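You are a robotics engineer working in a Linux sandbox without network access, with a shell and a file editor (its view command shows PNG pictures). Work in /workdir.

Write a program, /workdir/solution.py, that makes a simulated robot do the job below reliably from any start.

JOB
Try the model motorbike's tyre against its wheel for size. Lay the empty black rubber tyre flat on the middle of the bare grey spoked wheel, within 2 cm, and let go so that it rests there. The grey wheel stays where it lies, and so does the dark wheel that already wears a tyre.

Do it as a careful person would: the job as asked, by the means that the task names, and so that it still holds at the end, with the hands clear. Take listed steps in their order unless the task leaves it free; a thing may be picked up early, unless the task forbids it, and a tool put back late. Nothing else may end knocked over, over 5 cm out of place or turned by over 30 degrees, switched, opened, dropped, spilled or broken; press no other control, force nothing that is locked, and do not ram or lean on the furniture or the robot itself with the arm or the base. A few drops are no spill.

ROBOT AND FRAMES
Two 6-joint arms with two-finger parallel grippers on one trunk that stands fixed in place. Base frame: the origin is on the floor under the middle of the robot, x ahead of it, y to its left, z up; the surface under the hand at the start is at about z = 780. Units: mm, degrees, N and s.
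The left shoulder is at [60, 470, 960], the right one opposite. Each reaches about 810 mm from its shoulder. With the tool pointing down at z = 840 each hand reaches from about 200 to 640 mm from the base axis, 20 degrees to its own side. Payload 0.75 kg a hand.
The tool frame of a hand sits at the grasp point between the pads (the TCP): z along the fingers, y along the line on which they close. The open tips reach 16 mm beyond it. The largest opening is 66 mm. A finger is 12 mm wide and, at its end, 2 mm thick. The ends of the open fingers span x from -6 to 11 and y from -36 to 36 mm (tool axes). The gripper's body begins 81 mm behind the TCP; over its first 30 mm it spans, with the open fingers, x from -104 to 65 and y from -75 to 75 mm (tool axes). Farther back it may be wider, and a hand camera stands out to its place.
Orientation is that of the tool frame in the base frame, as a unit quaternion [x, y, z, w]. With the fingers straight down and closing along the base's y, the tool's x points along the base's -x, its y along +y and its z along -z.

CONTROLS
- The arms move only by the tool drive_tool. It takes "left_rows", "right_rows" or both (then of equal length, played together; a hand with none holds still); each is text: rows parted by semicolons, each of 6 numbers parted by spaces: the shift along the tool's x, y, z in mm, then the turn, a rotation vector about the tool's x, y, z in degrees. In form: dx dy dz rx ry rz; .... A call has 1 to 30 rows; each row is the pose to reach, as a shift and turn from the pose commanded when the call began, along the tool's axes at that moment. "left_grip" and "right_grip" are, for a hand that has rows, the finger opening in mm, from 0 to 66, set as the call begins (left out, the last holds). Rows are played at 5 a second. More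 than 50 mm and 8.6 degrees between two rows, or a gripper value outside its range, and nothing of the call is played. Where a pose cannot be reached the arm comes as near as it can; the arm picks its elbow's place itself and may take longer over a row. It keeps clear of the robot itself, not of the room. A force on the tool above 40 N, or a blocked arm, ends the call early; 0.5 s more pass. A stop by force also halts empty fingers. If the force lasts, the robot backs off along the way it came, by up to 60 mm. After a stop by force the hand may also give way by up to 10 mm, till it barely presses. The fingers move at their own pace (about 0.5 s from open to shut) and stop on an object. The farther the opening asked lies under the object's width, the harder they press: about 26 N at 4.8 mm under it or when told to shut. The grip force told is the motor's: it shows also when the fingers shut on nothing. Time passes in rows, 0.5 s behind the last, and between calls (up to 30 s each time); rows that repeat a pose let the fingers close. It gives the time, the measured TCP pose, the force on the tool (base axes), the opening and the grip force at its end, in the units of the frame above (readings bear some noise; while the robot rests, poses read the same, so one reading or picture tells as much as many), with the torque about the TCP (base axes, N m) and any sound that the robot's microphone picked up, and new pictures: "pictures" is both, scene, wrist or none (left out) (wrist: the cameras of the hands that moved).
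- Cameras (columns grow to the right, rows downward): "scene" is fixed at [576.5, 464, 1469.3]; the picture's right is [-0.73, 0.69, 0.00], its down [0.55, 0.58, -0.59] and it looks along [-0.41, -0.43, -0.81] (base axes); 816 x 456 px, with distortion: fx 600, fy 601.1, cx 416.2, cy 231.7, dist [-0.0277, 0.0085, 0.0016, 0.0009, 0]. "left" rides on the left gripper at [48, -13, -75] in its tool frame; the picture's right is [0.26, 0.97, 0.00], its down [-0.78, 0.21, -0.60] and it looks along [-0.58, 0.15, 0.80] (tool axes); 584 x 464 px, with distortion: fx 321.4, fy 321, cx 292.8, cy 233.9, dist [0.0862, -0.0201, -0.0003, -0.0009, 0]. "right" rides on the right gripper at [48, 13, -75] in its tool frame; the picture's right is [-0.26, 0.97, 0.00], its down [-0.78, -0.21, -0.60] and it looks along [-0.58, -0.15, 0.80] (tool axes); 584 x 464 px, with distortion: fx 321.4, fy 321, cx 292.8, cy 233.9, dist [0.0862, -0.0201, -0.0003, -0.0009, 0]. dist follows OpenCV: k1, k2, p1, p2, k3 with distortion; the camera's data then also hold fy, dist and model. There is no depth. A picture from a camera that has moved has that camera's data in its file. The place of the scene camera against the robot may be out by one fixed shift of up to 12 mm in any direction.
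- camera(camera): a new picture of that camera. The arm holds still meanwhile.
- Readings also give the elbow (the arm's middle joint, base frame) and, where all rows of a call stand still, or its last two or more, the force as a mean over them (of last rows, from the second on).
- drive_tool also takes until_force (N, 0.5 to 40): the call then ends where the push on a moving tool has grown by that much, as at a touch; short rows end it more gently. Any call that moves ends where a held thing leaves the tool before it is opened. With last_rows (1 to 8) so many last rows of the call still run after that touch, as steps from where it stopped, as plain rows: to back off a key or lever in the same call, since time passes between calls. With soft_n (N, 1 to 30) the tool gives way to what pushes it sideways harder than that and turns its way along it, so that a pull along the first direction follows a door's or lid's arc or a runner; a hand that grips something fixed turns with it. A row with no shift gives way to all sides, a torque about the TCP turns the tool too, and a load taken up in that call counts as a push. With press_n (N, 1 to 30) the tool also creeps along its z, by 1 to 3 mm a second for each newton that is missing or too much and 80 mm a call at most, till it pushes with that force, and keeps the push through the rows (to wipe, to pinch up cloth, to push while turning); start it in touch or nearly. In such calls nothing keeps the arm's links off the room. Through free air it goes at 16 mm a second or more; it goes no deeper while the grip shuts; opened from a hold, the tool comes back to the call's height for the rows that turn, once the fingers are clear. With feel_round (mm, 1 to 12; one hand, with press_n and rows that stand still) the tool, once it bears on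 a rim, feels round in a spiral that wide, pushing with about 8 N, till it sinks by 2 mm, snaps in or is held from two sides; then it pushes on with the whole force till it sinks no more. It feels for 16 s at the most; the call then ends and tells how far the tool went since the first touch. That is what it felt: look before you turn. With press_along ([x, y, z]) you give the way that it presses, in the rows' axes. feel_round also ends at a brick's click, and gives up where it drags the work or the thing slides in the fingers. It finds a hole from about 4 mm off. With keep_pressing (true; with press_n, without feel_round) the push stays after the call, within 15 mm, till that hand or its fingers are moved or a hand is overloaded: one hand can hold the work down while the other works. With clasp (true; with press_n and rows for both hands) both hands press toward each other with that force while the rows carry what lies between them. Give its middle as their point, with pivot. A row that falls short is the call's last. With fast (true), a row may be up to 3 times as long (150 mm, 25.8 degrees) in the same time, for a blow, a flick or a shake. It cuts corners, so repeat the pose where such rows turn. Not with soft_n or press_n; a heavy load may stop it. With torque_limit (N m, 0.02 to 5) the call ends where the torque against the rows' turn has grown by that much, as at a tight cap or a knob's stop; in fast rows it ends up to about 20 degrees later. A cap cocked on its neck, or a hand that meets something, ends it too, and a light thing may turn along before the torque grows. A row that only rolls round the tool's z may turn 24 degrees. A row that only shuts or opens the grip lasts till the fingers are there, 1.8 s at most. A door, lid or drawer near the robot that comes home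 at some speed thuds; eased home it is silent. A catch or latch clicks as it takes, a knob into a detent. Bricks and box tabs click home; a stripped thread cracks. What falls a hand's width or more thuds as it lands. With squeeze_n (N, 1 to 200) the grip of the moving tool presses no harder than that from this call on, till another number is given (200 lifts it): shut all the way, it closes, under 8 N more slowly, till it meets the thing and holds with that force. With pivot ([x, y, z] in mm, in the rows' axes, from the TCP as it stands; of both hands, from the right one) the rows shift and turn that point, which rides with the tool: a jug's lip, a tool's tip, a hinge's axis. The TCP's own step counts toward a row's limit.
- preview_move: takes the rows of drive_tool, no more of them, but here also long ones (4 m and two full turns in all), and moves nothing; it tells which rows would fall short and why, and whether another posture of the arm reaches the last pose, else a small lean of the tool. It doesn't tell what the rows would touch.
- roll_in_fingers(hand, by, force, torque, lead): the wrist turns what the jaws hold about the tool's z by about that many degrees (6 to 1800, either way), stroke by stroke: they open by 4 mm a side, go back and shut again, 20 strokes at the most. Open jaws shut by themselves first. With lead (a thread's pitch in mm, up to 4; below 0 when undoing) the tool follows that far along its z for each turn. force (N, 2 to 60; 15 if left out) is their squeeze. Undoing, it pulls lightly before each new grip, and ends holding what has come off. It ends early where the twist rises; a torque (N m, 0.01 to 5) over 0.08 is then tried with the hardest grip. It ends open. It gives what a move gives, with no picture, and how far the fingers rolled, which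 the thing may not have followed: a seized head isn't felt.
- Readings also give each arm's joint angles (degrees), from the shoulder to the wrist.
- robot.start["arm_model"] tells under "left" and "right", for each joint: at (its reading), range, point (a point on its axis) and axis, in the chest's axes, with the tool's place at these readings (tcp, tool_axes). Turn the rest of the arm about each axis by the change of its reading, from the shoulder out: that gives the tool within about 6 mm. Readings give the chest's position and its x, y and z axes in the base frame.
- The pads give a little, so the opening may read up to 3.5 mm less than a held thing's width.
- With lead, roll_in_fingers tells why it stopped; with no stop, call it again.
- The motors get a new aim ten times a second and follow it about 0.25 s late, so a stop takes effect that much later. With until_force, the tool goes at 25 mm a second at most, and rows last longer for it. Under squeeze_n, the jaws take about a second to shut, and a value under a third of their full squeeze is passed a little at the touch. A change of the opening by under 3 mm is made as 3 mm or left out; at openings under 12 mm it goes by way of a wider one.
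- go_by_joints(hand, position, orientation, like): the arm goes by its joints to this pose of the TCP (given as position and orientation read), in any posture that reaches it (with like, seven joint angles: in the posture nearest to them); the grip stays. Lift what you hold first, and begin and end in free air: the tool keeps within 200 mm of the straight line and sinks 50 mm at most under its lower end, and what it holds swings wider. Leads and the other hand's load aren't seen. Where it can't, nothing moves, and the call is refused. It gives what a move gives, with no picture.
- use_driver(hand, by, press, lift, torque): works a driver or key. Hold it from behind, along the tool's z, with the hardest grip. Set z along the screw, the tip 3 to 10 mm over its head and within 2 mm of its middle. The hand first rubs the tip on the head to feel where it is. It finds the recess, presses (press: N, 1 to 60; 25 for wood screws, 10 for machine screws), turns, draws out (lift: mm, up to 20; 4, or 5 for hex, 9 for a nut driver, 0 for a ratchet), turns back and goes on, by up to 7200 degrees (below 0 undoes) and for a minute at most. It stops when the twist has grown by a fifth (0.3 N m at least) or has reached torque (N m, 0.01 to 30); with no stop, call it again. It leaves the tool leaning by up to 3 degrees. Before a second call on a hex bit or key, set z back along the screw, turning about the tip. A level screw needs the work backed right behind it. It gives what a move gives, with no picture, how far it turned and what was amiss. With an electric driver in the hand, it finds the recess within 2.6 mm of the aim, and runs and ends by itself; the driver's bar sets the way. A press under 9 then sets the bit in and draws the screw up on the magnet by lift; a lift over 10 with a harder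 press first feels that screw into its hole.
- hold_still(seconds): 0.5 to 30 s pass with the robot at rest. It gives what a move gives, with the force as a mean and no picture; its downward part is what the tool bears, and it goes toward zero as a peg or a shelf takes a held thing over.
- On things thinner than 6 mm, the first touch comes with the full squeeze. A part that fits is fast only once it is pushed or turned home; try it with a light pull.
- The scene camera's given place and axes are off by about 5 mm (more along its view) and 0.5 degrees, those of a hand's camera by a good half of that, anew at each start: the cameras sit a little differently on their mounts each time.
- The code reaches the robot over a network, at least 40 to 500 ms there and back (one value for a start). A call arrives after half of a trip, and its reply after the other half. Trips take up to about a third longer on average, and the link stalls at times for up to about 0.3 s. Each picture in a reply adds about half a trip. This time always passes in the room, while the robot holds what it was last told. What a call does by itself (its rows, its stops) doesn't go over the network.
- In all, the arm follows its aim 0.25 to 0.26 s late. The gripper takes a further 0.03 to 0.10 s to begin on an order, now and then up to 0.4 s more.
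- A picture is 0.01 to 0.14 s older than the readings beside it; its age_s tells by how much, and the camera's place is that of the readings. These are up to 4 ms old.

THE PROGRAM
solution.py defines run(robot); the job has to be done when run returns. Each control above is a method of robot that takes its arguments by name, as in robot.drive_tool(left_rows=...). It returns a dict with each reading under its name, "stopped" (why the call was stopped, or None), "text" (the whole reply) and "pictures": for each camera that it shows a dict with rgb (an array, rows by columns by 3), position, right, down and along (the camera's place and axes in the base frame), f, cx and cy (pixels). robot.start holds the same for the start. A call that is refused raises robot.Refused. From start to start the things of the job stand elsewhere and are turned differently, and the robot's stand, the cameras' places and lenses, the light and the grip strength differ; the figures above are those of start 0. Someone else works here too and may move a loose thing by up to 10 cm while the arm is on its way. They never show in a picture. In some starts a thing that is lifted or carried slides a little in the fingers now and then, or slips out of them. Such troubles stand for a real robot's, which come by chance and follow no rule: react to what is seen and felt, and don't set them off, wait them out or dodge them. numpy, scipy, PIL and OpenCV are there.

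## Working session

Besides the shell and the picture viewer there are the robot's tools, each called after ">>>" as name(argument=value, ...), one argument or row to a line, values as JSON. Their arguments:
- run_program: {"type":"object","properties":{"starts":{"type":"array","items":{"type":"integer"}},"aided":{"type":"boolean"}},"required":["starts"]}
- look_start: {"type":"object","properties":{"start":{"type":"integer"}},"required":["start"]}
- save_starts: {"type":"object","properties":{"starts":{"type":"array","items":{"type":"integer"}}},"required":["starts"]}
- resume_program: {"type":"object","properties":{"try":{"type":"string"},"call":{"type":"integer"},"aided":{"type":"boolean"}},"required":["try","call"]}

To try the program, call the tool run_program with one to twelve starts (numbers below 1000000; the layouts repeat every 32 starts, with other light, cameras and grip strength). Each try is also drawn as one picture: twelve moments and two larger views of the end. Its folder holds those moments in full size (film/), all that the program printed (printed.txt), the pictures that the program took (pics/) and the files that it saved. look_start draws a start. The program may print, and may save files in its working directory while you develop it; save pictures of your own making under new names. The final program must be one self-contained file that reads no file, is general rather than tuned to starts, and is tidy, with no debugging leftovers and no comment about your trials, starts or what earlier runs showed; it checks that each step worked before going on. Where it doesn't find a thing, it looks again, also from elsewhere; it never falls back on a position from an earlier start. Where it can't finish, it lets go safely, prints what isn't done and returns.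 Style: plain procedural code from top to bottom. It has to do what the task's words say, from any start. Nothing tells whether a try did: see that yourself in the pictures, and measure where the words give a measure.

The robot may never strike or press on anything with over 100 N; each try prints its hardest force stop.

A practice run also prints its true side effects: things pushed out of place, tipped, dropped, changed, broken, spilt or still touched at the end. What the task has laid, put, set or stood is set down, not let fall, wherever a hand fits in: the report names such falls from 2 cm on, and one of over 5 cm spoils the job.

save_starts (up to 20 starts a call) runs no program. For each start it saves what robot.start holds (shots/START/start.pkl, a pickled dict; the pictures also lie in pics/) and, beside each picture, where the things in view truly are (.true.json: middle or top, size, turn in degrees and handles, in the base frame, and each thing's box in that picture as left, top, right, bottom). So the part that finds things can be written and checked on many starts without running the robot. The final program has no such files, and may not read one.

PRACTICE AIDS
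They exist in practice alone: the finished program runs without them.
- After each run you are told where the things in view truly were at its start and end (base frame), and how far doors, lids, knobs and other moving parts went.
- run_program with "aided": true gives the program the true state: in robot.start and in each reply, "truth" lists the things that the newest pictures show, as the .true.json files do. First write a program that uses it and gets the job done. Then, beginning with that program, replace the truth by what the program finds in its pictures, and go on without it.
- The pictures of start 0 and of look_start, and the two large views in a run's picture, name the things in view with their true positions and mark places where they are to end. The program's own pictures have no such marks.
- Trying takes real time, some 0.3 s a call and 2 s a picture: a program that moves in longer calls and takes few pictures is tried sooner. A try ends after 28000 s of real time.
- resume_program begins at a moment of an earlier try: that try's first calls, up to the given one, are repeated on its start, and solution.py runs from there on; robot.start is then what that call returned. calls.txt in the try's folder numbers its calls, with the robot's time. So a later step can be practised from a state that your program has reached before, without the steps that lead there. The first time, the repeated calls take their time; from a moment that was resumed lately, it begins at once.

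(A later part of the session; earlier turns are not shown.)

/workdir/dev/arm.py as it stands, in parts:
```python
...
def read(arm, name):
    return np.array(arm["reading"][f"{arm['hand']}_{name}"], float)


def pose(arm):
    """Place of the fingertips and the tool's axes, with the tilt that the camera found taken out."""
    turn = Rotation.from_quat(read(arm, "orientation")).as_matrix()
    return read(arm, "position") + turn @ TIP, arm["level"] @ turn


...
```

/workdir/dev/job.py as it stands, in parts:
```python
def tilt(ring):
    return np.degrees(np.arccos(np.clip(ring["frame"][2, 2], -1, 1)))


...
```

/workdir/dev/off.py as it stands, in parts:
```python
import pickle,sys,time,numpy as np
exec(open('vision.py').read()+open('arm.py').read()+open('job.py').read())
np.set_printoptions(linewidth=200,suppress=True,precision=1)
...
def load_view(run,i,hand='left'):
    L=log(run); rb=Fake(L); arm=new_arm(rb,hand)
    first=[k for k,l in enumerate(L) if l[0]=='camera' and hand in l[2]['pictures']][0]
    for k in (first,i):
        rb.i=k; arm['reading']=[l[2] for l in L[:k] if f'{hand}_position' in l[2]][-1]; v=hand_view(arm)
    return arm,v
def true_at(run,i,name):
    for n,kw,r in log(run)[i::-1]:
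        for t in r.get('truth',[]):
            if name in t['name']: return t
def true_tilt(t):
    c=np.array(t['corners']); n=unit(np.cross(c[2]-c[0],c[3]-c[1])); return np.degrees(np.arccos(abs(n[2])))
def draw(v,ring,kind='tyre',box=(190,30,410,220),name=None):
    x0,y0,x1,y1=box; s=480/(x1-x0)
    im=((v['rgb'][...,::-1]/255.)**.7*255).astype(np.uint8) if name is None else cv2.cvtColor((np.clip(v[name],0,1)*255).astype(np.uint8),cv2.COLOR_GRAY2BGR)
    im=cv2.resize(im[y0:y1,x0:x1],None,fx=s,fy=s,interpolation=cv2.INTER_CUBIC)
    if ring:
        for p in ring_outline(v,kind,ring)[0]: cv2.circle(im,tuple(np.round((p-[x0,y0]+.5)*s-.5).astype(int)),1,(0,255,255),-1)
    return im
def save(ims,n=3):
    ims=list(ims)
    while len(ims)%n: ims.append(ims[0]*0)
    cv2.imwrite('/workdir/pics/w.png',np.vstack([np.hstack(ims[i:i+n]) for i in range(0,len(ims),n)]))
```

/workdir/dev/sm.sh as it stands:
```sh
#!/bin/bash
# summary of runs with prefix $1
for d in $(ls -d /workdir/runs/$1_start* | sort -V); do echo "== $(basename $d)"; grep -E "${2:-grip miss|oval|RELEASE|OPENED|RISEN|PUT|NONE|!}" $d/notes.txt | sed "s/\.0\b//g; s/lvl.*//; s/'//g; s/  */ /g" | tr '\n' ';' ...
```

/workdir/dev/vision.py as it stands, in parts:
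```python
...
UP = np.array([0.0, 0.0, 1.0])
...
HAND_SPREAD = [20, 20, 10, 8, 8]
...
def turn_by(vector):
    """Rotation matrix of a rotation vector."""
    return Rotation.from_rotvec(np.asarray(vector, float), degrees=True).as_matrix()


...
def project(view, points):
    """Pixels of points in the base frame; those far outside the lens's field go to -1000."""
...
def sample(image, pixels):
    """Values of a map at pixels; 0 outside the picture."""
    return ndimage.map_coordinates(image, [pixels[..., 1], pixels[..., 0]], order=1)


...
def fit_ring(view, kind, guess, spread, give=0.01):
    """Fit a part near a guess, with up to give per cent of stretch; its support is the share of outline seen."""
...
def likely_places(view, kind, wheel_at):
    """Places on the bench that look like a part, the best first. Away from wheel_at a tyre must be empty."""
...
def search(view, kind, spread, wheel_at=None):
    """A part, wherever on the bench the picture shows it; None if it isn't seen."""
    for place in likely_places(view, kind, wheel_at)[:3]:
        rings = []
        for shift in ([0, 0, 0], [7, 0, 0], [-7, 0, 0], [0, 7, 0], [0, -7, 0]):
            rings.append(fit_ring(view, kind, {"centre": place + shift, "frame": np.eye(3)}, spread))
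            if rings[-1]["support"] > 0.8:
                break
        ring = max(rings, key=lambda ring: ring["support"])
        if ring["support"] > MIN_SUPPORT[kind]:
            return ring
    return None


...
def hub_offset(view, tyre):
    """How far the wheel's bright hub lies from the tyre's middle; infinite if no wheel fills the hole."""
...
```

>>> run_program(
  starts=[64,65,66,67],
  aided=true,
)

```text
start 64: the program ran to its end; ended at 109 s after 71 calls; force stops 0; side effects: none; picture: runs/017_start64/film.png
truly, at the start (base frame, mm): black rubber tyre middle [440.0, 250.0, 787.0]; grey spoked wheel middle [438.0, 141.0, 787.0], turned -16.0 degrees; grey model engine middle [404.0, -42.0, 793.0], turned -90.0 degrees; timer dial middle [575.0, -185.0, 828.0], turned to 0.0 degrees (shut 0.0, open 355.0); kitchen timer middle [575.0, -185.0, 797.0], turned -90.0 degrees; instruction sheet middle [657.0, 175.0, 783.0], its own corners [[502.0, 268.0, 780.0], [517.0, 61.0, 780.0], [811.0, 82.0, 783.0], [796.0, 289.0, 784.0]], 100% lying open; black computer mouse middle [630.0, -69.0, 801.0], turned -87.0 degrees; wooden display base middle [610.0, 590.0, 789.0], turned -90.0 degrees; narrow sprue middle [698.0, 407.0, 787.0], turned -90.0 degrees; left mouse button middle [653.0, -50.0, 810.0], turned to -0.0 degrees (shut 0.0, open 2.0); right mouse button middle [656.0, -85.0, 810.0], turned to -0.0 degrees (shut 0.0, open 2.0); scroll wheel middle [662.0, -67.0, 802.0], turned to 0.0 degrees (shut 0.0, open 360.0); steel tweezers middle [654.0, 112.0, 788.0], turned 43.0 degrees; tweezer leg middle [652.0, 102.0, 788.0], turned to -0.0 degrees (shut 0.0, open 6.0)
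truly, at the end (base frame, mm): black rubber tyre middle [433.0, 145.0, 799.0]; grey spoked wheel middle [431.0, 148.0, 787.0], turned -24.0 degrees; pencil middle [600.0, -425.0, 784.0], turned -2.0 degrees; steel parts dish middle [595.0, -305.0, 801.0], turned -90.0 degrees; timer dial middle [575.0, -185.0, 828.0], turned to 0.0 degrees (shut 0.0, open 355.0); magnifying glass middle [650.0, -550.0, 789.0], turned -20.0 degrees; kitchen timer middle [575.0, -185.0, 797.0], turned -90.0 degrees
truly, parts that move: timer dial turns from 0 (shut) to 355 (open) degrees: 0 at the start, 0 to 0 on the way, 0 at the end; left mouse button turns from 0 (shut) to 2 (open) degrees: -0 at the start, -0 to -0 on the way, -0 at the end; right mouse button turns from 0 (shut) to 2 (open) degrees: -0 at the start, -0 to -0 on the way, -0 at the end; scroll wheel turns from 0 (shut) to 360 (open) degrees: 0 at the start, 0 to 0 on the way, 0 at the end; tweezer leg turns from 0 (shut) to 6 (open) degrees: -0 at the start, -0 to -0 on the way, -0 at the end; nipper handle turns from 0 (shut) to 18 (open) degrees: -0 at the start, -0 to -0 on the way, -0 at the end
Done: the tyre rests on the wheel, 4 mm from its middle.

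start 65: the program ran to its end; ended at 252 s after 171 calls; force stops 0; side effects: none; picture: runs/017_start65/film.png
truly, at the start (base frame, mm): black rubber tyre middle [440.0, 300.0, 787.0]; grey spoked wheel middle [364.0, 80.0, 787.0], turned -103.0 degrees; grey model engine middle [438.0, -31.0, 793.0], turned -90.0 degrees; timer dial middle [575.0, -135.0, 828.0], turned to 0.0 degrees (shut 0.0, open 355.0); kitchen timer middle [575.0, -135.0, 797.0], turned -90.0 degrees; wooden display base middle [610.0, 640.0, 789.0], turned -90.0 degrees; black computer mouse middle [630.0, -19.0, 801.0], turned -87.0 degrees; narrow sprue middle [698.0, 457.0, 787.0], turned -90.0 degrees; left mouse button middle [653.0, 0.0, 810.0], turned to -0.0 degrees (shut 0.0, open 2.0); right mouse button middle [656.0, -35.0, 810.0], turned to -0.0 degrees (shut 0.0, open 2.0); scroll wheel middle [662.0, -17.0, 802.0], turned to 0.0 degrees (shut 0.0, open 360.0); instruction sheet middle [657.0, 225.0, 783.0], its own corners [[502.0, 318.0, 780.0], [517.0, 111.0, 780.0], [811.0, 132.0, 783.0], [796.0, 339.0, 784.0]], 100% lying open; steel tweezers middle [654.0, 162.0, 788.0], turned 43.0 degrees; tweezer leg middle [652.0, 152.0, 788.0], turned to -0.0 degrees (shut 0.0, open 6.0); steel parts dish middle [595.0, -255.0, 801.0], turned -90.0 degrees
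truly, at the end (base frame, mm): black rubber tyre middle [360.0, 97.0, 799.0]; grey spoked wheel middle [356.0, 102.0, 787.0], turned -103.0 degrees; pencil middle [600.0, -375.0, 784.0], turned -2.0 degrees; wooden display base middle [610.0, 640.0, 789.0], turned -90.0 degrees; steel parts dish middle [595.0, -255.0, 801.0], turned -90.0 degrees; magnifying glass middle [650.0, -500.0, 789.0], turned -20.0 degrees; narrow sprue middle [698.0, 457.0, 787.0], turned -90.0 degrees
truly, parts that move: timer dial turns from 0 (shut) to 355 (open) degrees: 0 at the start, 0 to 0 on the way, 0 at the end; left mouse button turns from 0 (shut) to 2 (open) degrees: -0 at the start, -0 to -0 on the way, -0 at the end; right mouse button turns from 0 (shut) to 2 (open) degrees: -0 at the start, -0 to -0 on the way, -0 at the end; scroll wheel turns from 0 (shut) to 360 (open) degrees: 0 at the start, 0 to 0 on the way, 0 at the end; tweezer leg turns from 0 (shut) to 6 (open) degrees: -0 at the start, -0 to -0 on the way, -0 at the end; nipper handle turns from 0 (shut) to 18 (open) degrees: -0 at the start, -0 to -0 on the way, -0 at the end
Done: the tyre rests on the wheel, 6 mm from its middle.

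start 66: the program ran to its end; ended at 52 s after 34 calls; force stops 0; side effects: none; picture: runs/017_start66/film.png
truly, at the start (base frame, mm): black rubber tyre middle [440.0, 250.0, 787.0]; grey spoked wheel middle [386.0, 168.0, 787.0], turned 121.0 degrees; grey model engine middle [438.0, 14.0, 793.0], turned -90.0 degrees; timer dial middle [575.0, -185.0, 828.0], turned to 0.0 degrees (shut 0.0, open 355.0); black computer mouse middle [630.0, -69.0, 801.0], turned -87.0 degrees; kitchen timer middle [575.0, -185.0, 797.0], turned -90.0 degrees; steel tweezers middle [654.0, 112.0, 788.0], turned 43.0 degrees; left mouse button middle [653.0, -50.0, 810.0], turned to -0.0 degrees (shut 0.0, open 2.0); tweezer leg middle [652.0, 102.0, 788.0], turned to -0.0 degrees (shut 0.0, open 6.0); tiny black bracket middle [642.0, 168.0, 785.0], turned -85.0 degrees; right mouse button middle [656.0, -85.0, 810.0], turned to -0.0 degrees (shut 0.0, open 2.0); scroll wheel middle [662.0, -68.0, 802.0], turned to 0.0 degrees (shut 0.0, open 360.0); instruction sheet middle [657.0, 175.0, 783.0], its own corners [[502.0, 268.0, 780.0], [517.0, 61.0, 780.0], [811.0, 82.0, 783.0], [797.0, 289.0, 784.0]], 100% lying open
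truly, at the end (base frame, mm): black rubber tyre middle [385.0, 166.0, 799.0]; grey spoked wheel middle [386.0, 168.0, 787.0], turned 121.0 degrees; pencil middle [600.0, -425.0, 784.0], turned -2.0 degrees; steel parts dish middle [595.0, -305.0, 801.0], turned -90.0 degrees; timer dial middle [575.0, -185.0, 828.0], turned to 0.0 degrees (shut 0.0, open 355.0); magnifying glass middle [650.0, -550.0, 789.0], turned -20.0 degrees; kitchen timer middle [575.0, -185.0, 797.0], turned -90.0 degrees
truly, parts that move: timer dial turns from 0 (shut) to 355 (open) degrees: 0 at the start, 0 to 0 on the way, 0 at the end; left mouse button turns from 0 (shut) to 2 (open) degrees: -0 at the start, -0 to -0 on the way, -0 at the end; tweezer leg turns from 0 (shut) to 6 (open) degrees: -0 at the start, -0 to -0 on the way, -0 at the end; right mouse button turns from 0 (shut) to 2 (open) degrees: -0 at the start, -0 to -0 on the way, -0 at the end; scroll wheel turns from 0 (shut) to 360 (open) degrees: 0 at the start, 0 to 0 on the way, 0 at the end
Done: the tyre rests on the wheel, 2 mm from its middle.

start 67: the program ran to its end; ended at 400 s after 216 calls; force stops 0; side effects: none; picture: runs/017_start67/film.png
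truly, at the start (base frame, mm): black rubber tyre middle [440.0, 200.0, 787.0]; grey spoked wheel middle [427.0, 59.0, 787.0], turned 127.0 degrees; grey model engine middle [402.0, -92.0, 793.0], turned -90.0 degrees; wooden display base middle [610.0, 540.0, 789.0], turned -90.0 degrees; narrow sprue middle [698.0, 357.0, 787.0], turned -90.0 degrees; timer dial middle [575.0, -235.0, 828.0], turned to 0.0 degrees (shut 0.0, open 355.0); instruction sheet middle [657.0, 125.0, 783.0], its own corners [[502.0, 218.0, 780.0], [517.0, 11.0, 780.0], [811.0, 32.0, 783.0], [797.0, 239.0, 784.0]], 100% lying open; kitchen timer middle [575.0, -235.0, 797.0], turned -90.0 degrees; black computer mouse middle [630.0, -119.0, 801.0], turned -87.0 degrees; left mouse button middle [653.0, -100.0, 810.0], turned to -0.0 degrees (shut 0.0, open 2.0)
truly, at the end (base frame, mm): black rubber tyre middle [395.0, 66.0, 799.0]; grey spoked wheel middle [394.0, 67.0, 787.0], turned 138.0 degrees; pencil middle [600.0, -475.0, 784.0], turned -2.0 degrees; steel parts dish middle [595.0, -355.0, 801.0], turned -90.0 degrees; timer dial middle [575.0, -235.0, 828.0], turned to 0.0 degrees (shut 0.0, open 355.0); kitchen timer middle [575.0, -235.0, 797.0], turned -90.0 degrees; magnifying glass middle [650.0, -600.0, 789.0], turned -20.0 degrees
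truly, parts that move: timer dial turns from 0 (shut) to 355 (open) degrees: 0 at the start, 0 to 0 on the way, 0 at the end; left mouse button turns from 0 (shut) to 2 (open) degrees: -0 at the start, -0 to -0 on the way, -0 at the end; tweezer leg turns from 0 (shut) to 6 (open) degrees: -0 at the start, -0 to -0 on the way, -0 at the end; scroll wheel turns from 0 (shut) to 360 (open) degrees: 0 at the start, 0 to 0 on the way, 0 at the end; right mouse button turns from 0 (shut) to 2 (open) degrees: -0 at the start, -0 to -0 on the way, -0 at the end; nipper handle turns from 0 (shut) to 18 (open) degrees: -0 at the start, -0 to -0 on the way, -0 at the end
Done: the tyre rests on the wheel, 1 mm from its middle.
```

```bash
cd /workdir/dev && for s in 65 67; do ./sm.sh 017_start$s XX >/dev/null 2>&1; echo == $s; grep -E "FORCED|STATE|oval|PUT|NONE|!|RELEASE|OPENED|places|sup 0\.[0-5]" ../runs/017_start$s/notes.txt | sed "s/\.0\b//g; s/lvl.*//; s/'//g; s/  */ /g; s/array//g" | cut -c1-140; done
```

```text
== 65
places {wheel: ([357.2, 86.4, 787. ]), tyre: ([432.3, 308.7, 787. ])}
 STATE ([76, 220, 0], tilt, 0, wheel, [364, 80, 787], 0) seen offset inf tilt 3
 oval 0.85 1.13 sup 0.77 [ 1.6 -0.1 -3. ] 38.2
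FORCED DROP 20 0.5
18 held tip [407.1 124.9 820.5] err [-32.7 -77.4 37.6] tilt [ 0. -0.1] sup 0.01 
PUT BACK
22 held tip [440.8 299.1 798.6] err [ 4.4 96.5 15.4] tilt [ 4.1 -1.4] sup 0.00 
 OPENED ([71, 123, 0], tilt, 0, wheel, [364, 80, 787], 0)
places {wheel: ([357.2, 86.4, 787. ]), tyre: ([428. , 210.5, 787. ])}
 STATE ([71, 123, 0], tilt, 0, wheel, [364, 80, 787], 0) seen offset inf tilt 1
 oval 0.84 1.13 sup 0.71 [ 1.2 -0.2 -2.1] 38.8
FORCED DROP 10 0.6
45 held tip [361.5 78.3 819.5] err [-23.5 -9.5 20.6] tilt [ 4. -8.8] sup 0.29 
PUT BACK
49 held tip [435.1 203.8 793.5] err [ 43.9 113.3 1.5] tilt [ 3.9 -2.6] sup 0.00 
 OPENED ([26, 11, 7], tilt, 19, wheel, [364, 80, 787], 0)
places {wheel: ([361.1, 80.8, 786.9])}
places {wheel: ([361.1, 80.8, 786.9])}
places {wheel: ([361.1, 80.8, 786.9])}
places {wheel: ([361.1, 80.8, 786.9]), tyre: ([377.1, 95.3, 800.9])}
 STATE ([26, 11, 7], tilt, 19, wheel, [364, 80, 787], 0) seen offset inf tilt 20
 oval 0.85 1.15 sup 0.64 [ 1.7 0.2 -1.6] 38.8
FORCED DROP 10 1
78 held tip [359.3 80.2 822.6] err [-3.1 21.6 26.6] tilt [ 8.9 -7.2] sup 0.22 
PUT BACK
82 held tip [385.5 89.4 800.1] err [25.4 30.3 -0.3] tilt [19.2 0.2] sup 0.09 
 OPENED ([5, -18, 11], tilt, 11, wheel, [365, 81, 789], 11)
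places {wheel: ([356.5, 81.6, 788.4])}
places {wheel: ([356.5, 81.6, 788.4])}
places {wheel: ([356.5, 81.6, 788.4])}
places {wheel: ([356.5, 81.6, 788.4])}
places {wheel: ([356.5, 81.6, 788.4])}
places {wheel: ([356.5, 81.6, 788.4]), tyre: ([367.2, 50.1, 795.3])}
 STATE ([5, -20, 9], tilt, 22, wheel, [363, 82, 787], 0) seen offset inf tilt 21
102 h18 tip [366.4 57.1 808.2] err [-0.4 -1. -0. ] tilt [ 5.7 -16.7] sup 0.58 
 oval 0.86 1.18 sup 0.71 [-1.3 -0.3 -3.8] 37.9
FORCED DROP 3 0
 RELEASE ([-1, 1, 10], tilt, 1, wheel, [364, 86, 787], 1)
 OPENED ([-1, -2, 12], tilt, 4, wheel, [362, 93, 787], 1)
 STATE ([-1, -2, 12], tilt, 4, wheel, [361, 94, 787], 0) seen offset 16 tilt 3
 oval 0.83 1.13 sup 0.76 [ 2.3 -0.6 -2. ] 38.6
 RELEASE ([-1, -1, 15], tilt, 4, wheel, [358, 98, 787], 0)
 OPENED ([-1, -4, 12], tilt, 4, wheel, [358, 98, 787], 0)
 STATE ([-1, -4, 12], tilt, 5, wheel, [358, 98, 787], 0) seen offset 15 tilt 4
 oval 0.83 1.16 sup 0.73 [ 0.1 -0.3 -3.2] 38.6
 RELEASE ([1, -2, 16], tilt, 3, wheel, [356, 102, 787], 0)
 OPENED ([4, -5, 12], tilt, 6, wheel, [356, 102, 787], 0)
 STATE ([4, -5, 12], tilt, 6, wheel, [356, 102, 787], 0) seen offset 6 tilt 6
== 67
places {wheel: ([422. , 61.3, 787. ]), tyre: ([435.1, 203.8, 787. ])}
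 STATE ([13, 141, 0], tilt, 0, wheel, [427, 59, 787], 0) seen offset inf tilt 5
 oval 0.83 1.16 sup 0.69 [ 0.7 0.3 -3.4] 37.9
17 wheel NONE [427, 59, 787]
 RELEASE ([1, -1, 26], tilt, 11, wheel, [427, 59, 787], 0)
 OPENED ([11, -10, 10], tilt, 14, wheel, [423, 63, 787], 0)
32 hover NONE [436, 51, 796]
places {wheel: ([425.6, 57.2, 783.6])}
places {wheel: ([425.6, 57.2, 783.6])}
places {wheel: ([425.6, 57.2, 783.6])}
places {wheel: ([425.6, 57.2, 783.6])}
places {wheel: ([425.6, 57.2, 783.6]), tyre: ([440.2, 48.2, 796.5])}
44 hover NONE [437, 51, 796]
places {wheel: ([425.6, 57.2, 783.6])}
places {wheel: ([425.6, 57.2, 783.6])}
places {wheel: ([425.6, 57.2, 783.6])}
places {wheel: ([425.6, 57.2, 783.6])}
places {wheel: ([425.6, 57.2, 783.6]), tyre: ([440. , 48.3, 796.7])}
56 hover NONE [437, 51, 796]
places {wheel: ([425.6, 57.2, 783.6])}
places {wheel: ([425.6, 57.2, 783.6])}
places {wheel: ([425.6, 57.2, 783.6])}
places {wheel: ([425.6, 57.2, 783.6])}
places {wheel: ([425.6, 57.2, 783.6]), tyre: ([440. , 48.4, 797. ])}
68 hover NONE [437, 51, 796]
places {wheel: ([425.6, 57.2, 783.6])}
places {wheel: ([425.6, 57.2, 783.6])}
places {wheel: ([425.6, 57.2, 783.6])}
places {wheel: ([425.6, 57.2, 783.6])}
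places {wheel: ([425.6, 57.2, 783.6]), tyre: ([439.9, 48.1, 796.9])}
80 hover NONE [437, 51, 796]
places {wheel: ([425.6, 57.2, 783.6])}
places {wheel: ([425.6, 57.2, 783.6])}
places {wheel: ([425.6, 57.2, 783.6])}
places {wheel: ([425.6, 57.2, 783.6])}
places {wheel: ([425.6, 57.2, 783.6]), tyre: ([440.1, 48.2, 796.8])}
92 hover NONE [437, 51, 796]
places {wheel: ([425.6, 57.2, 783.6])}
places {wheel: ([425.6, 57.2, 783.6])}
places {wheel: ([425.6, 57.2, 783.6])}
places {wheel: ([425.6, 57.2, 783.6])}
places {wheel: ([425.6, 57.2, 783.6]), tyre: ([440.5, 48.4, 796.6])}
104 hover NONE [437, 51, 796]
places {wheel: ([425.6, 57.2, 783.6])}
places {wheel: ([425.6, 57.2, 783.6])}
places {wheel: ([425.6, 57.2, 783.6])}
places {wheel: ([425.6, 57.2, 783.6])}
places {wheel: ([425.6, 57.2, 783.6]), tyre: ([440.1, 48.1, 796.6])}
 STATE ([14, -12, 9], tilt, 15, wheel, [423, 63, 787], 0) seen offset 5 tilt 23
 oval 0.77 1.24 sup 0.40 [ 2.4 -0.4 -3.5] 38.1
 OPENED ([14, -6, 9], tilt, 20, wheel, [416, 62, 788], 2)
 STATE ([17, -6, 9], tilt, 15, wheel, [414, 63, 787], 0) seen offset 6 tilt 25
130 h40 tip [448.7 46.6 827.9] err [-1.4 -2.7 -8.5] tilt [ 26.6 -11.2] sup 0.49 
 oval 0.82 1.18 sup 0.46 [ 2.9 0.6 -2.5] 39
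138 held tip [426.8 54.9 822. ] err [-2.4 0.2 0.4] tilt [ 12.1 -10.3] sup 0.58 
140 held tip [476.7 96.5 816.9] err [-9. -4.3 1.7] tilt [ 0.3 -0.6] sup 0.59 
140 wheel NONE [410, 63, 787]
PUT BACK
 OPENED ([22, -5, 8], tilt, 21, wheel, [407, 64, 787], 0)
places {}
places {}
places {}
places {wheel: ([405.1, 64.3, 788.9])}
places {wheel: ([405.1, 64.3, 788.9]), tyre: ([431.5, 56.8, 794.5])}
 STATE ([22, -5, 8], tilt, 20, wheel, [406, 64, 787], 0) seen offset inf tilt 22
162 h40 tip [442.1 48.8 827.6] err [-1.1 -2.9 -9.4] tilt [25.7 -9.7] sup 0.45 
 OPENED ([22, -5, 8], tilt, 20, wheel, [406, 64, 787], 0)
 STATE ([22, -5, 8], tilt, 20, wheel, [406, 64, 787], 0) seen offset inf tilt 21
168 h40 tip [442.3 50.7 828.8] err [-1.4 -3. -9. ] tilt [25.1 -9.5] sup 0.47 
172 h-2 tip [422.2 60.6 787.1] err [-5.1 -0.2 -6.3] tilt [20.1 -0.4] sup 0.58 
 oval 0.85 1.23 sup 0.51 [ 0.6 -0.5 -0.2] 38.7
176 held tip [420.7 59.3 820.8] err [ 1.8 -7.2 -3.2] tilt [ 19.8 -19.5] sup 0.38 
PUT BACK
180 held tip [421.1 60.6 800.7] err [-4.5 -2.7 -8.5] tilt [ 29.5 -12.3] sup 0.52 
 OPENED ([20, -2, 9], tilt, 22, wheel, [401, 71, 787], 0)
places {wheel: ([405.1, 64.3, 788.9])}
places {wheel: ([405.1, 64.3, 788.9])}
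places {wheel: ([405.1, 64.3, 788.9])}
places {wheel: ([405.1, 64.3, 788.9])}
places {wheel: ([405.1, 64.3, 788.9]), tyre: ([424.8, 66.6, 794.3])}
 STATE ([20, -2, 9], tilt, 22, wheel, [401, 71, 787], 0) seen offset 6 tilt 23
 oval 0.88 1.28 sup 0.54 [-0.5 1.8 -3.5] 37.9
208 held tip [389.9 64.2 815. ] err [-3.7 -2.3 -2. ] tilt [-0.4 -0.9] sup 0.59 
210 held tip [397.9 60.4 809.2] err [-5.2 -2.5 -1.3] tilt [0.6 0.5] sup 0.58 
 RELEASE ([1, -1, 13], tilt, 3, wheel, [396, 66, 787], 0)
 OPENED ([1, -1, 12], tilt, 4, wheel, [395, 67, 787], 0)
 STATE ([1, -1, 12], tilt, 4, wheel, [394, 67, 787], 0) seen offset 1 tilt 2
```

```bash
cd /workdir/dev && grep -E "hover" ../runs/017_start65/notes.txt | cut -d' ' -f1,2 | tr '\n' ' '; grep -A1 "hover" ../runs/017_start65/notes.txt | grep hub; cat > t8.py <<'E'
exec(open('off.py').read())
import sys
ims=[]
for a in sys.argv[1:]:
    run,i=a.split(':'); i=int(i)
    arm,v=load_view(run,i)
    w=true_at(run,i,'spoked'); t=true_at(run,i,'rubber')
    ty=search(v,'tyre',HAND_SPREAD,np.array(w['centre']))
    if ty is None:
        P=likely_places(v,'tyre',np.array(w['centre'])); print(a,'none',P[:3],t['centre'])
        ty=fit_ring(v,'tyre',{'centre':P[0],'frame':np.eye(3)},HAND_SPREAD)
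    print(a,ty['centre']-t['centre'],tilt(ty),ty['support'],hub_offset(v,ty))
    c=project(v,ty['centre']).astype(int); box=(c[0]-80,max(0,c[1]-70),c[0]+80,max(0,c[1]-70)+140)
    ims.append(draw(v,ty,box=box))
save(ims)
E
```

```text
3 hover 28 hover 61 hover 98 hover 127 hover 149 hover 170 hover    hub 15.8 contrast 0.38 neutral 0.01 tilt 3
   hub 15.8 contrast 0.34 neutral 0.01 tilt 1
   hub 3.6 contrast 1.95 neutral 0.50 tilt 20
   hub 7.2 contrast 1.78 neutral 0.72 tilt 21
   hub 15.8 contrast 1.53 neutral 0.89 tilt 3
   hub 15.3 contrast 1.55 neutral 0.91 tilt 4
   hub 6.4 contrast 1.67 neutral 0.92 tilt 6
```

```bash
cd /workdir/dev && python3 t8.py 017_start65:127 017_start65:149 017_start65:170 017_start67:32 017_start67:44 017_start67:116
```

```text
017_start65:127 [ 4.4 -0.1 -0.7] 6.535573874982154 0.75 15.811388300841896
017_start65:149 [ 2.8  0.6 -0.9] 7.017223116504639 0.7986111111111112 15.132745950421556
017_start65:170 [ 3.6 -0.8 -0.5] 7.412230200110513 0.8125 6.4031242374328485
017_start67:32 none [array([438.,  58., 787.]), array([ 638., -508.,  787.])] [436.0, 51.0, 796.0]
017_start67:32 [-5.  11.8  5.7] 13.980900501346065 0.4791666666666667 9.899494936611665
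017_start67:44 none [array([436.,  56., 787.])] [437.0, 51.0, 796.0]
017_start67:44 [-6.1 10.1  5.5] 14.078403191596369 0.5163934426229508 10.0
017_start67:116 [-1.4 11.3  6.6] 20.717737038471448 0.6065573770491803 7.615773105863909
```

View /workdir/pics/w.png

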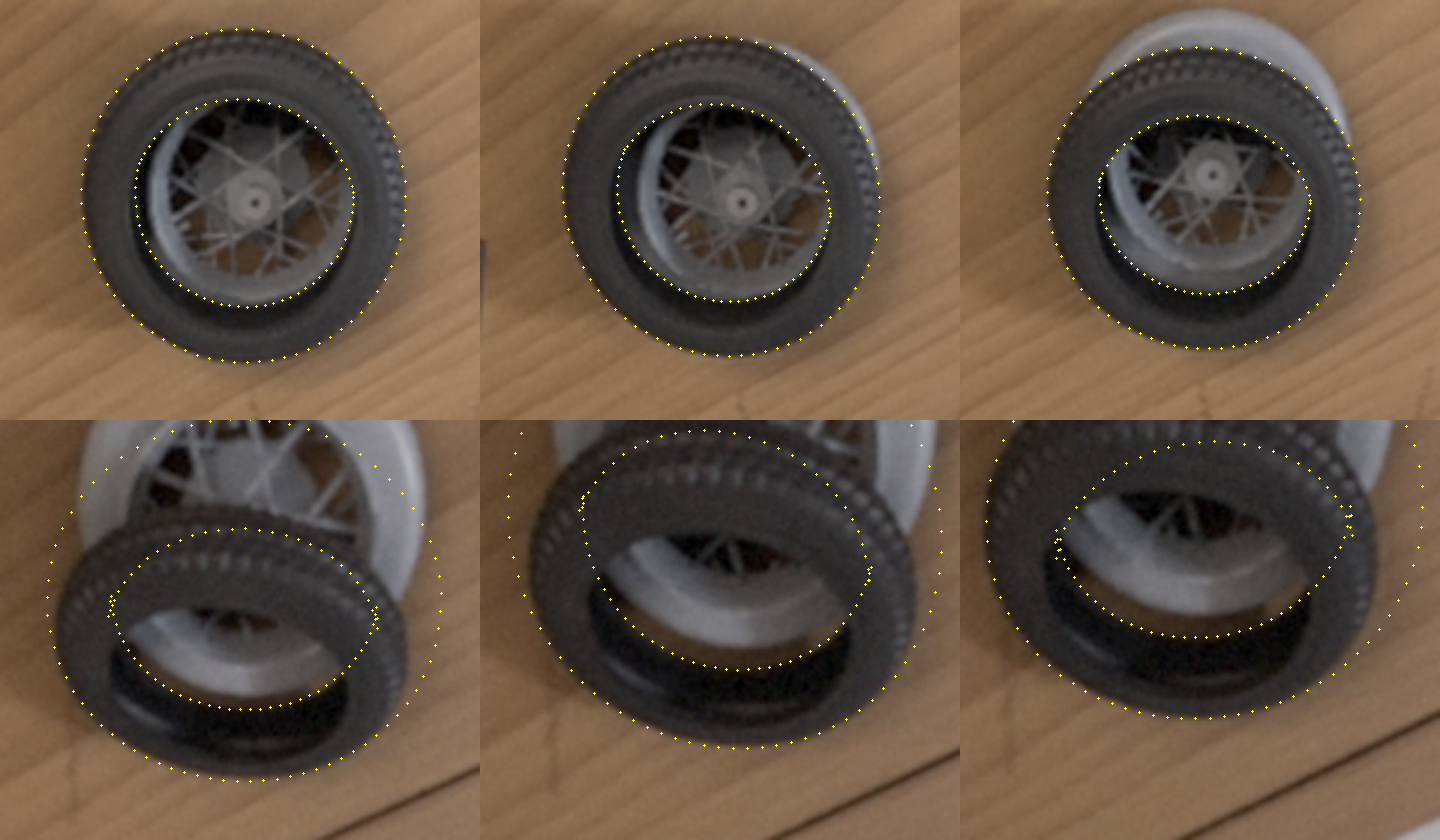

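```bash
cd /workdir/dev && sed -n 14,40p ../runs/017_start67/notes.txt | sed "s/\.0\b//g; s/'//g; s/  */ /g; s/array//g" | cut -c1-150; echo; grep -E "inhand|oval|RELEASE|OPENED|FORCED" ../runs/017_start64/notes.txt | sed "s/\.0\b//g; s/'//g; s/  */ /g" | tr '\n' ';' | cut -c1-1500
```

```text
 inhand [ 1. 0.3 -3.6] [-5. -1.9] 38.2
 miss [ 2.3 1.3 -2.2]
17 held tip [382.9 63.3 821.1] err [ 0.2 0.7 -2.8] tilt [-5.3 4.1] sup 0.85 lvl [0.7 4.5] true [382, 64, 828]
 inhand [ 0.8 0.2 -4.4] [-5. -2.9] 38.2
17 wheel NONE [427, 59, 787]
 miss [-2.1 -1.4 -0.3]
20 held tip [467.8 99.4 826.9] err [-1.6 -1. -3.6] tilt [-11.1 10.3] sup 0.85 lvl [0.7 4.5] true [468, 102, 834]
 inhand [ 0.8 0.1 -4. ] [-4.6 -2.8] 38.2
20 wheel tip [467.8 99.4 826.9] err [-2.9 -0.1 -3. ] tilt [-0.9 -0.5] sup 1.00 lvl [0.7 4.5] true [427, 59, 787]
 miss [1. 0.1 1.7]
22 held tip [425.6 56.8 825.5] err [-1.7 -0.5 -4.2] tilt [-10.3 11.4] sup 0.80 lvl [1.6 5. ] true [426, 59, 833]
 inhand [ 1. -0. -3.8] [-4.3 -2.5] 38.2
22 wheel34 tip [425.6 56.8 825.5] err [-1.4 -1.9 -3.3] tilt [0.4 0. ] sup 0.94 lvl [1.6 5. ] true [427, 59, 787]
 miss [ 0.2 0.4 -0.7]
24 held tip [427.1 55.8 814.2] err [-1.8 -0.8 -4.2] tilt [-10. 10.8] sup 0.82 lvl [1.6 5. ] true [428, 58, 822]
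 inhand [ 0.4 0.1 -4. ] [-4.8 -2.7] 38.2
24 wheel26 tip [427.1 55.8 814.2] err [-1.4 -1.8 -3.4] tilt [ 0.9 -0. ] sup 0.96 lvl [1.6 5. ] true [427, 59, 787]
 miss [ 0.2 1.2 -2.3]
 miss [-1. -0.3 -2.3]
 miss [1.6 0.2 3.3]
 miss [ 0.7 -0.5 3. ]
 RELEASE ([1, -1, 26], tilt, 11, wheel, [427, 59, 787], 0)
 OPENED ([11, -10, 10], tilt, 14, wheel, [423, 63, 787], 0)
 RISEN ([12, -12, 10], tilt, 16, wheel, [423, 63, 787], 0)
 calib [-0.7 1.3 0.8] 0.99
32 hover NONE [436, 51, 796]
places {wheel: ([425.6, 57.2, 783.6])}

 oval 0.82 1.18 sup 0.70 [ 0.5 0.5 -3.5] 38.6; inhand [ 0.2 0.7 -3.5] [-1.1 -1.3] 38.9; inhand [ 0.1 0.8 -3.4] [-1.1 -1.5] 38.9; inhand [ 0.7 0.8 -3.7] [-1.9 0.9] 38.9; inhand [ 0.8 0.7 -3.7] [-2.1 1. ] 38.9;FORCED (-32, 0, 2); RELEASE ([26, -22, 16], tilt, 3, wheel, [438, 141, 787], 0); OPENED ([28, -26, 7], tilt, 16, wheel, [438, 141, 787], 0); oval 0.83 1.18 sup 0.64 [-0.4 0.7 -1.5] 39.4; inhand [-0. 0.9 -2.9] [-10.9 -1.4] 39.4; inhand [-0. 0.2 -2.7] [-10.6 -1.5] 39.4; inhand [-0.4 0.6 -1.6] [-7.1 -2.8] 39.4; inhand [-0.4 0.5 -1. ] [-6.9 -1.7] 39.4;FORCED (-18, 0, 0); RELEASE ([14, -13, 14], tilt, 0, wheel, [438, 141, 787], 0); OPENED ([15, -15, 8], tilt, 21, wheel, [432, 146, 787], 0); oval 0.83 1.14 sup 0.69 [ 1. 0.7 -2.2] 38.7; inhand [ 1.2 0.7 -3.8] [-9.1 -1.9] 38.7; inhand [ 1.3 0.6 -3.6] [-9. -1.7] 38.7; inhand [ 1.5 0.7 -3.2] [-6.1 -1.4] 38.7; inhand [ 1.3 0.9 -3.2] [-6.2 -1.3] 38.7; RELEASE ([2, -1, 13], tilt, 0, wheel, [432, 147, 787], 0); OPENED ([3, -4, 12], tilt, 5, wheel, [431, 148, 787], 0);
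```

```bash
cd /workdir/dev && python3 - <<'E'
def sub(f,a,b):
    s=open(f).read(); assert s.count(a)==1,(f,a,s.count(a)); open(f,'w').write(s.replace(a,b))
sub('vision.py','''        rings = []
        for shift in ([0, 0, 0], [7, 0, 0], [-7, 0, 0], [0, 7, 0], [0, -7, 0]):
            rings.append(fit_ring(view, kind, {"centre": place + shift, "frame": np.eye(3)}, spread))
''','''        guesses = [(place + shift, np.eye(3)) for shift in ([0, 0, 0], [7, 0, 0], [-7, 0, 0], [0, 7, 0], [0, -7, 0])]
        if kind == "tyre":   # it may also lean on something
            sight = view["position"] - place
            guesses += [(place + 8 * sight / sight[2], turn_by(turn_by(heading * UP) @ [18, 0, 0]))
                        for heading in range(0, 360, 60)]
        rings = []
        for centre, frame in guesses:
            rings.append(fit_ring(view, kind, {"centre": centre, "frame": frame}, spread))
''')
E
cat > t9.py <<'E'
exec(open('off.py').read())
import glob,os,re
from multiprocessing import Pool
def job(a):
    run,i=a
    arm,v=load_view(run,i)
    w=true_at(run,i,'spoked'); t=true_at(run,i,'rubber')
    wc=np.array(w['centre']) if w else pose(arm)[0]
    t0=time.process_time(); ty=search(v,'tyre',HAND_SPREAD,wc); dt=time.process_time()-t0
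    off=np.linalg.norm((wc-t['centre'])[:2]) if w else -1
    if off>45: return None
    if ty is None: return (run,i,off,None)
    steps=np.arange(-30.,31); offs=np.stack(np.meshgrid(steps,steps,[-4.],indexing='ij'),-1)[:,:,0]
    px=project(v,ty['centre']+offs)
    return (run,i,off,true_tilt(t) if w else -1,tilt(ty),ty['support'],dt,sample(v['light']*v['neutral'],px),sample(v['neutral'],px))
A=[]
for d in sorted(glob.glob('/workdir/runs/01[01567]_*')):
    for l in open(d+'/notes.txt'):
        m=re.match(r'(\d+) hover',l)
        if m and int(m[1])>5: A.append((os.path.basename(d),int(m[1])))
with Pool(2) as p: R=[r for r in p.map(job,A) if r]
pickle.dump(R,open('hubs.pkl','wb'))
E
time python3 t9.py; cat > t10.py <<'E'
import pickle,numpy as np,cv2
from scipy import ndimage
R=pickle.load(open('hubs.pkl','rb'))
steps=np.arange(-30.,31); rad=np.hypot(*np.meshgrid(steps,steps))
ring=np.abs(np.hypot(*np.mgrid[-8:9,-8:9])-7.5)<.6
for r in sorted(R,key=lambda r:r[2]):
    if r[3] is None: print(r[:3],'NONE'); continue
    L,N=r[7:]
    s=ndimage.gaussian_filter(L,2.0)
    c=s/(ndimage.maximum_filter(s,footprint=ring)+.02)*(rad<16)
    print('%s:%d true %.0f tilt %.0f | tilt %.0f sup %.2f %.1fs | hub %.1f c %.2f neut %.2f'%(r[0][1:].replace('start',''),*r[1:7],rad.flat[c.argmax()],c.max(),N[rad<19].mean()))
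E
python3 t10.py
```

```text
multiprocessing.pool.RemoteTraceback: 
"""
Traceback (most recent call last):
  File "/workdir/dev/t9.py", line 6, in job
    arm,v=load_view(run,i)
          ~~~~~~~~~^^^^^^^
  File "<string>", line 17, in load_view
  File "<string>", line 313, in hand_view
KeyError: 'left'
"""

The above exception was the direct cause of the following exception:

Traceback (most recent call last):
  File "/workdir/dev/t9.py", line 21, in <module>
    with Pool(2) as p: R=[r for r in p.map(job,A) if r]
                                     ~~~~~^^^^^^^
KeyError: 'left'

real	1m52.747s
user	3m7.962s
sys	0m2.276s
Traceback (most recent call last):
  File "/workdir/dev/t10.py", line 3, in <module>
    R=pickle.load(open('hubs.pkl','rb'))
                  ~~~~^^^^^^^^^^^^^^^^^
FileNotFoundError: [Errno 2] No such file or directory: 'hubs.pkl'
```

```bash
cd /workdir/dev && sed -i "s/    arm,v=load_view(run,i)$/    if 'left' not in log(run)[i][2].get('pictures',{}): print('skip',a); return None\n    arm,v=load_view(run,i)/" t9.py && time python3 t9.py; python3 t10.py
```

```text
skip ('011_start17', 27)
15_32:25 true -1 tilt -1 | tilt 6 sup 0.72 3.8s | hub 2.2 c 1.72 neut 0.91
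15_33:24 true -1 tilt -1 | tilt 5 sup 0.78 3.7s | hub 3.6 c 1.69 neut 0.91
15_34:24 true -1 tilt -1 | tilt 8 sup 0.76 3.5s | hub 1.0 c 1.46 neut 0.86
15_35:25 true -1 tilt -1 | tilt 6 sup 0.81 0.4s | hub 0.0 c 1.62 neut 0.90
15_36:26 true -1 tilt -1 | tilt 7 sup 0.70 4.4s | hub 2.0 c 1.74 neut 0.92
15_51:24 true -1 tilt -1 | tilt 10 sup 0.77 4.1s | hub 1.4 c 1.55 neut 0.91
10_10:32 true 1 tilt 4 | tilt 5 sup 0.77 4.8s | hub 1.0 c 1.72 neut 0.89
10_12:67 true 1 tilt 4 | tilt 11 sup 0.75 4.2s | hub 1.4 c 1.63 neut 0.89
10_14:42 true 1 tilt 3 | tilt 6 sup 0.74 4.2s | hub 1.4 c 1.69 neut 0.91
11_14:24 true 1 tilt 4 | tilt 5 sup 0.75 4.7s | hub 1.4 c 1.36 neut 0.87
11_8:24 true 1 tilt 4 | tilt 6 sup 0.70 4.4s | hub 1.4 c 1.55 neut 0.88
17_67:215 true 1 tilt 4 | tilt 7 sup 0.67 4.3s | hub 1.4 c 1.83 neut 0.92
10_11:24 true 2 tilt 4 | tilt 6 sup 0.70 4.2s | hub 1.4 c 1.65 neut 0.89
10_13:48 true 2 tilt 4 | tilt 7 sup 0.67 4.2s | hub 2.2 c 1.69 neut 0.91
11_16:29 true 2 tilt 4 | tilt 8 sup 0.72 3.7s | hub 2.2 c 1.50 neut 0.91
11_18:24 true 2 tilt 5 | tilt 40 sup 0.68 4.0s | hub 1.4 c 1.67 neut 0.90
16_64:176 true 2 tilt 4 | tilt 6 sup 0.71 3.9s | hub 2.0 c 1.72 neut 0.87
17_65:127 true 2 tilt 4 | tilt 7 sup 0.76 4.0s | hub 2.0 c 1.37 neut 0.89
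17_66:33 true 2 tilt 4 | tilt 3 sup 0.76 3.7s | hub 2.2 c 1.44 neut 0.86
11_19:47 true 4 tilt 4 | tilt 11 sup 0.78 3.7s | hub 3.6 c 1.61 neut 0.88
17_64:70 true 4 tilt 4 | tilt 7 sup 0.80 3.6s | hub 2.8 c 1.70 neut 0.88
17_65:149 true 4 tilt 5 | tilt 7 sup 0.81 2.4s | hub 4.1 c 1.32 neut 0.91
16_65:118 true 4 tilt 4 | tilt 6 sup 0.77 3.4s | hub 3.6 c 1.44 neut 0.92
11_15:27 true 5 tilt 5 | tilt 5 sup 0.78 3.6s | hub 3.2 c 1.63 neut 0.93
17_65:170 true 6 tilt 6 | tilt 7 sup 0.81 0.4s | hub 5.7 c 1.64 neut 0.92
16_64:25 true 18 tilt 15 | tilt 23 sup 0.81 3.6s | hub 7.2 c 1.06 neut 0.76
17_67:32 true 18 tilt 15 | tilt 17 sup 0.93 6.9s | hub 7.2 c 0.92 neut 0.98
17_67:128 true 18 tilt 15 | tilt 25 sup 0.79 4.2s | hub 5.4 c 1.07 neut 0.87
('017_start67', 44, np.float64(18.439088914585774)) NONE
17_67:56 true 18 tilt 15 | tilt 20 sup 0.75 8.5s | hub 9.0 c 0.91 neut 0.84
17_67:68 true 18 tilt 15 | tilt 17 sup 0.92 5.3s | hub 11.0 c 0.92 neut 0.74
17_67:80 true 18 tilt 15 | tilt 26 sup 0.60 4.4s | hub 4.2 c 1.17 neut 0.88
17_67:92 true 18 tilt 15 | tilt 20 sup 0.60 4.4s | hub 8.2 c 1.18 neut 0.84
17_67:104 true 18 tilt 15 | tilt 20 sup 0.79 8.5s | hub 9.0 c 0.92 neut 0.76
17_67:116 true 18 tilt 15 | tilt 12 sup 0.61 4.9s | hub 9.4 c 1.17 neut 0.75
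17_67:194 true 20 tilt 22 | tilt 22 sup 0.76 4.6s | hub 4.1 c 1.05 neut 0.80
16_65:25 true 21 tilt 22 | tilt 25 sup 0.78 4.1s | hub 15.6 c 1.10 neut 0.66
17_65:98 true 21 tilt 22 | tilt 23 sup 0.75 4.2s | hub 3.2 c 1.03 neut 0.72
17_64:49 true 21 tilt 21 | tilt 23 sup 0.76 4.6s | hub 3.0 c 1.17 neut 0.74
16_65:47 true 21 tilt 21 | tilt 14 sup 0.81 2.5s | hub 14.4 c 1.12 neut 0.69
16_64:48 true 22 tilt 21 | tilt 23 sup 0.78 4.4s | hub 2.2 c 1.02 neut 0.66
17_67:160 true 23 tilt 20 | tilt 22 sup 0.78 4.3s | hub 2.0 c 1.11 neut 0.74
17_67:166 true 23 tilt 20 | tilt 21 sup 0.78 4.7s | hub 2.0 c 1.12 neut 0.75
17_65:61 true 28 tilt 19 | tilt 17 sup 0.78 4.1s | hub 4.1 c 1.07 neut 0.49
16_65:71 true 35 tilt 18 | tilt 16 sup 0.84 0.4s | hub 10.6 c 1.05 neut 0.29
16_65:73 true 35 tilt 18 | tilt 16 sup 0.81 0.5s | hub 9.9 c 1.03 neut 0.27
16_64:87 true 37 tilt 17 | tilt 19 sup 0.85 0.4s | hub 15.7 c 0.73 neut 0.24
16_64:71 true 37 tilt 17 | tilt 20 sup 0.88 0.4s | hub 15.8 c 0.87 neut 0.32
16_64:73 true 37 tilt 17 | tilt 19 sup 0.88 0.4s | hub 15.7 c 0.76 neut 0.25
16_64:101 true 37 tilt 17 | tilt 19 sup 0.88 0.4s | hub 15.8 c 0.72 neut 0.25
16_64:115 true 37 tilt 17 | tilt 19 sup 0.87 0.5s | hub 15.8 c 0.75 neut 0.24
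16_64:129 true 37 tilt 17 | tilt 19 sup 0.86 0.5s | hub 15.8 c 0.74 neut 0.24
17_64:25 true 38 tilt 17 | tilt 19 sup 0.88 0.4s | hub 15.8 c 0.85 neut 0.29
17_64:27 true 38 tilt 17 | tilt 19 sup 0.88 0.4s | hub 15.8 c 0.74 neut 0.21
real	1m56.167s
user	3m25.402s
sys	0m1.838s
```

```bash
cd /workdir/dev && cat > t11.py <<'E'
import pickle,glob,os,numpy as np
for d in sorted(glob.glob('/workdir/runs/01[4567]_*')):
    L=pickle.load(open(d+'/log.pkl','rb')); g=None; G={}
    for n,kw,r in L:
        if n=='drive_tool' and 'left_rows' in kw:
            g=kw.get('left_grip',g); G.setdefault(g,[]).append(r['left_finger_gap'])
    print(os.path.basename(d),{k:sorted(set(v)) for k,v in G.items() if k in(16,41)})
E
python3 t11.py; cat > t10.py <<'E'
import pickle,numpy as np,cv2
from scipy import ndimage
R=[r for r in pickle.load(open('hubs.pkl','rb')) if r[3] is not None]
steps=np.arange(-30.,31); rad=np.hypot(*np.meshgrid(steps,steps))
for sg in (1.5,2,2.5,3):
  for rr in (6,7.5,9,10.5):
    ring=np.abs(np.hypot(*np.mgrid[-11:12,-11:12])-rr)<.6
    good,bad,err=[],[],[]
    for r in R:
        s=ndimage.gaussian_filter(r[7],sg); c=s/(ndimage.maximum_filter(s,footprint=ring)+.02)*(rad<16)
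        h=rad.flat[c.argmax()]
        if r[2]<10:
            good.append(c.max()); err.append(abs(h-r[2]) if r[2]>=0 else max(0,h-4))
        elif h<8: bad.append(c.max())
    print(sg,rr,'good min %.2f mean %.2f sd %.2f'%(min(good),np.mean(good),np.std(good)),'bad max %.2f'%max(bad),'err %.1f'%max(err))
E
python3 t10.py
```

```text
014_start14 {16.0: [15.3, 15.6, 16.0, 16.3, 16.7, 17.7], 41: [37.4, 38.1, 38.4, 38.8, 39.1, 39.4, 39.8]}
014_start19 {16.0: [15.6, 15.9, 16.2, 16.5], 41: [37.8, 38.4, 38.7, 39.3, 39.9, 40.2]}
015_start32 {16.0: [15.0, 16.4], 41.0: [38.2, 38.4]}
015_start33 {16.0: [15.5, 15.8], 41.0: [38.5, 38.9]}
015_start34 {16.0: [16.1], 41.0: [38.1]}
015_start35 {16.0: [15.7, 15.9], 41.0: [38.3, 38.6]}
015_start36 {16.0: [15.9, 16.2], 41.0: [39.2]}
015_start51 {16.0: [15.0, 16.0], 41.0: [38.0, 38.6]}
016_start64 {16.0: [15.5, 15.7, 15.8, 16.2], 41.0: [38.1, 38.4, 38.6, 38.7, 38.9, 39.0]}
016_start65 {16.0: [15.5, 15.8, 16.0, 16.2], 41.0: [37.6, 37.7, 38.1, 38.2, 38.4, 38.6, 39.1]}
017_start64 {16.0: [15.7, 15.8, 16.2, 16.3], 41.0: [38.6, 38.7, 38.9, 39.4]}
017_start65 {16.0: [15.5, 15.6, 15.8, 16.0, 16.2, 16.3], 41.0: [37.9, 38.1, 38.2, 38.6, 38.8, 39.1, 39.3, 40.0, 40.1, 40.3, 40.6, 41.0, 41.1]}
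017_start66 {16.0: [16.3], 41.0: [39.2]}
017_start67 {16.0: [14.2, 14.4, 15.0, 15.7, 15.8, 16.2, 16.3, 16.5], 41.0: [37.9, 38.1, 38.2, 38.4, 38.6, 38.7, 39.0, 39.2, 39.7, 40.6]}
1.5 6 good min 1.21 mean 1.43 sd 0.12 bad max 1.11 err 1.4
1.5 7.5 good min 1.34 mean 1.61 sd 0.14 bad max 1.18 err 1.8
1.5 9 good min 1.47 mean 1.88 sd 0.21 bad max 1.30 err 1.8
1.5 10.5 good min 1.49 mean 2.04 sd 0.25 bad max 1.43 err 2.2
2 6 good min 1.22 mean 1.40 sd 0.10 bad max 1.09 err 1.4
2 7.5 good min 1.32 mean 1.60 sd 0.13 bad max 1.17 err 1.8
2 9 good min 1.47 mean 1.85 sd 0.20 bad max 1.26 err 1.8
2 10.5 good min 1.55 mean 2.01 sd 0.22 bad max 1.39 err 1.4
2.5 6 good min 1.19 mean 1.36 sd 0.08 bad max 1.08 err 1.4
2.5 7.5 good min 1.30 mean 1.54 sd 0.12 bad max 1.16 err 1.4
2.5 9 good min 1.45 mean 1.80 sd 0.18 bad max 1.25 err 1.8
2.5 10.5 good min 1.58 mean 1.93 sd 0.18 bad max 1.35 err 1.4
3 6 good min 1.16 mean 1.31 sd 0.07 bad max 1.07 err 1.4
3 7.5 good min 1.28 mean 1.47 sd 0.09 bad max 1.14 err 1.4
3 9 good min 1.43 mean 1.69 sd 0.15 bad max 1.22 err 1.4
3 10.5 good min 1.56 mean 1.79 sd 0.15 bad max 1.32 err 1.4
```

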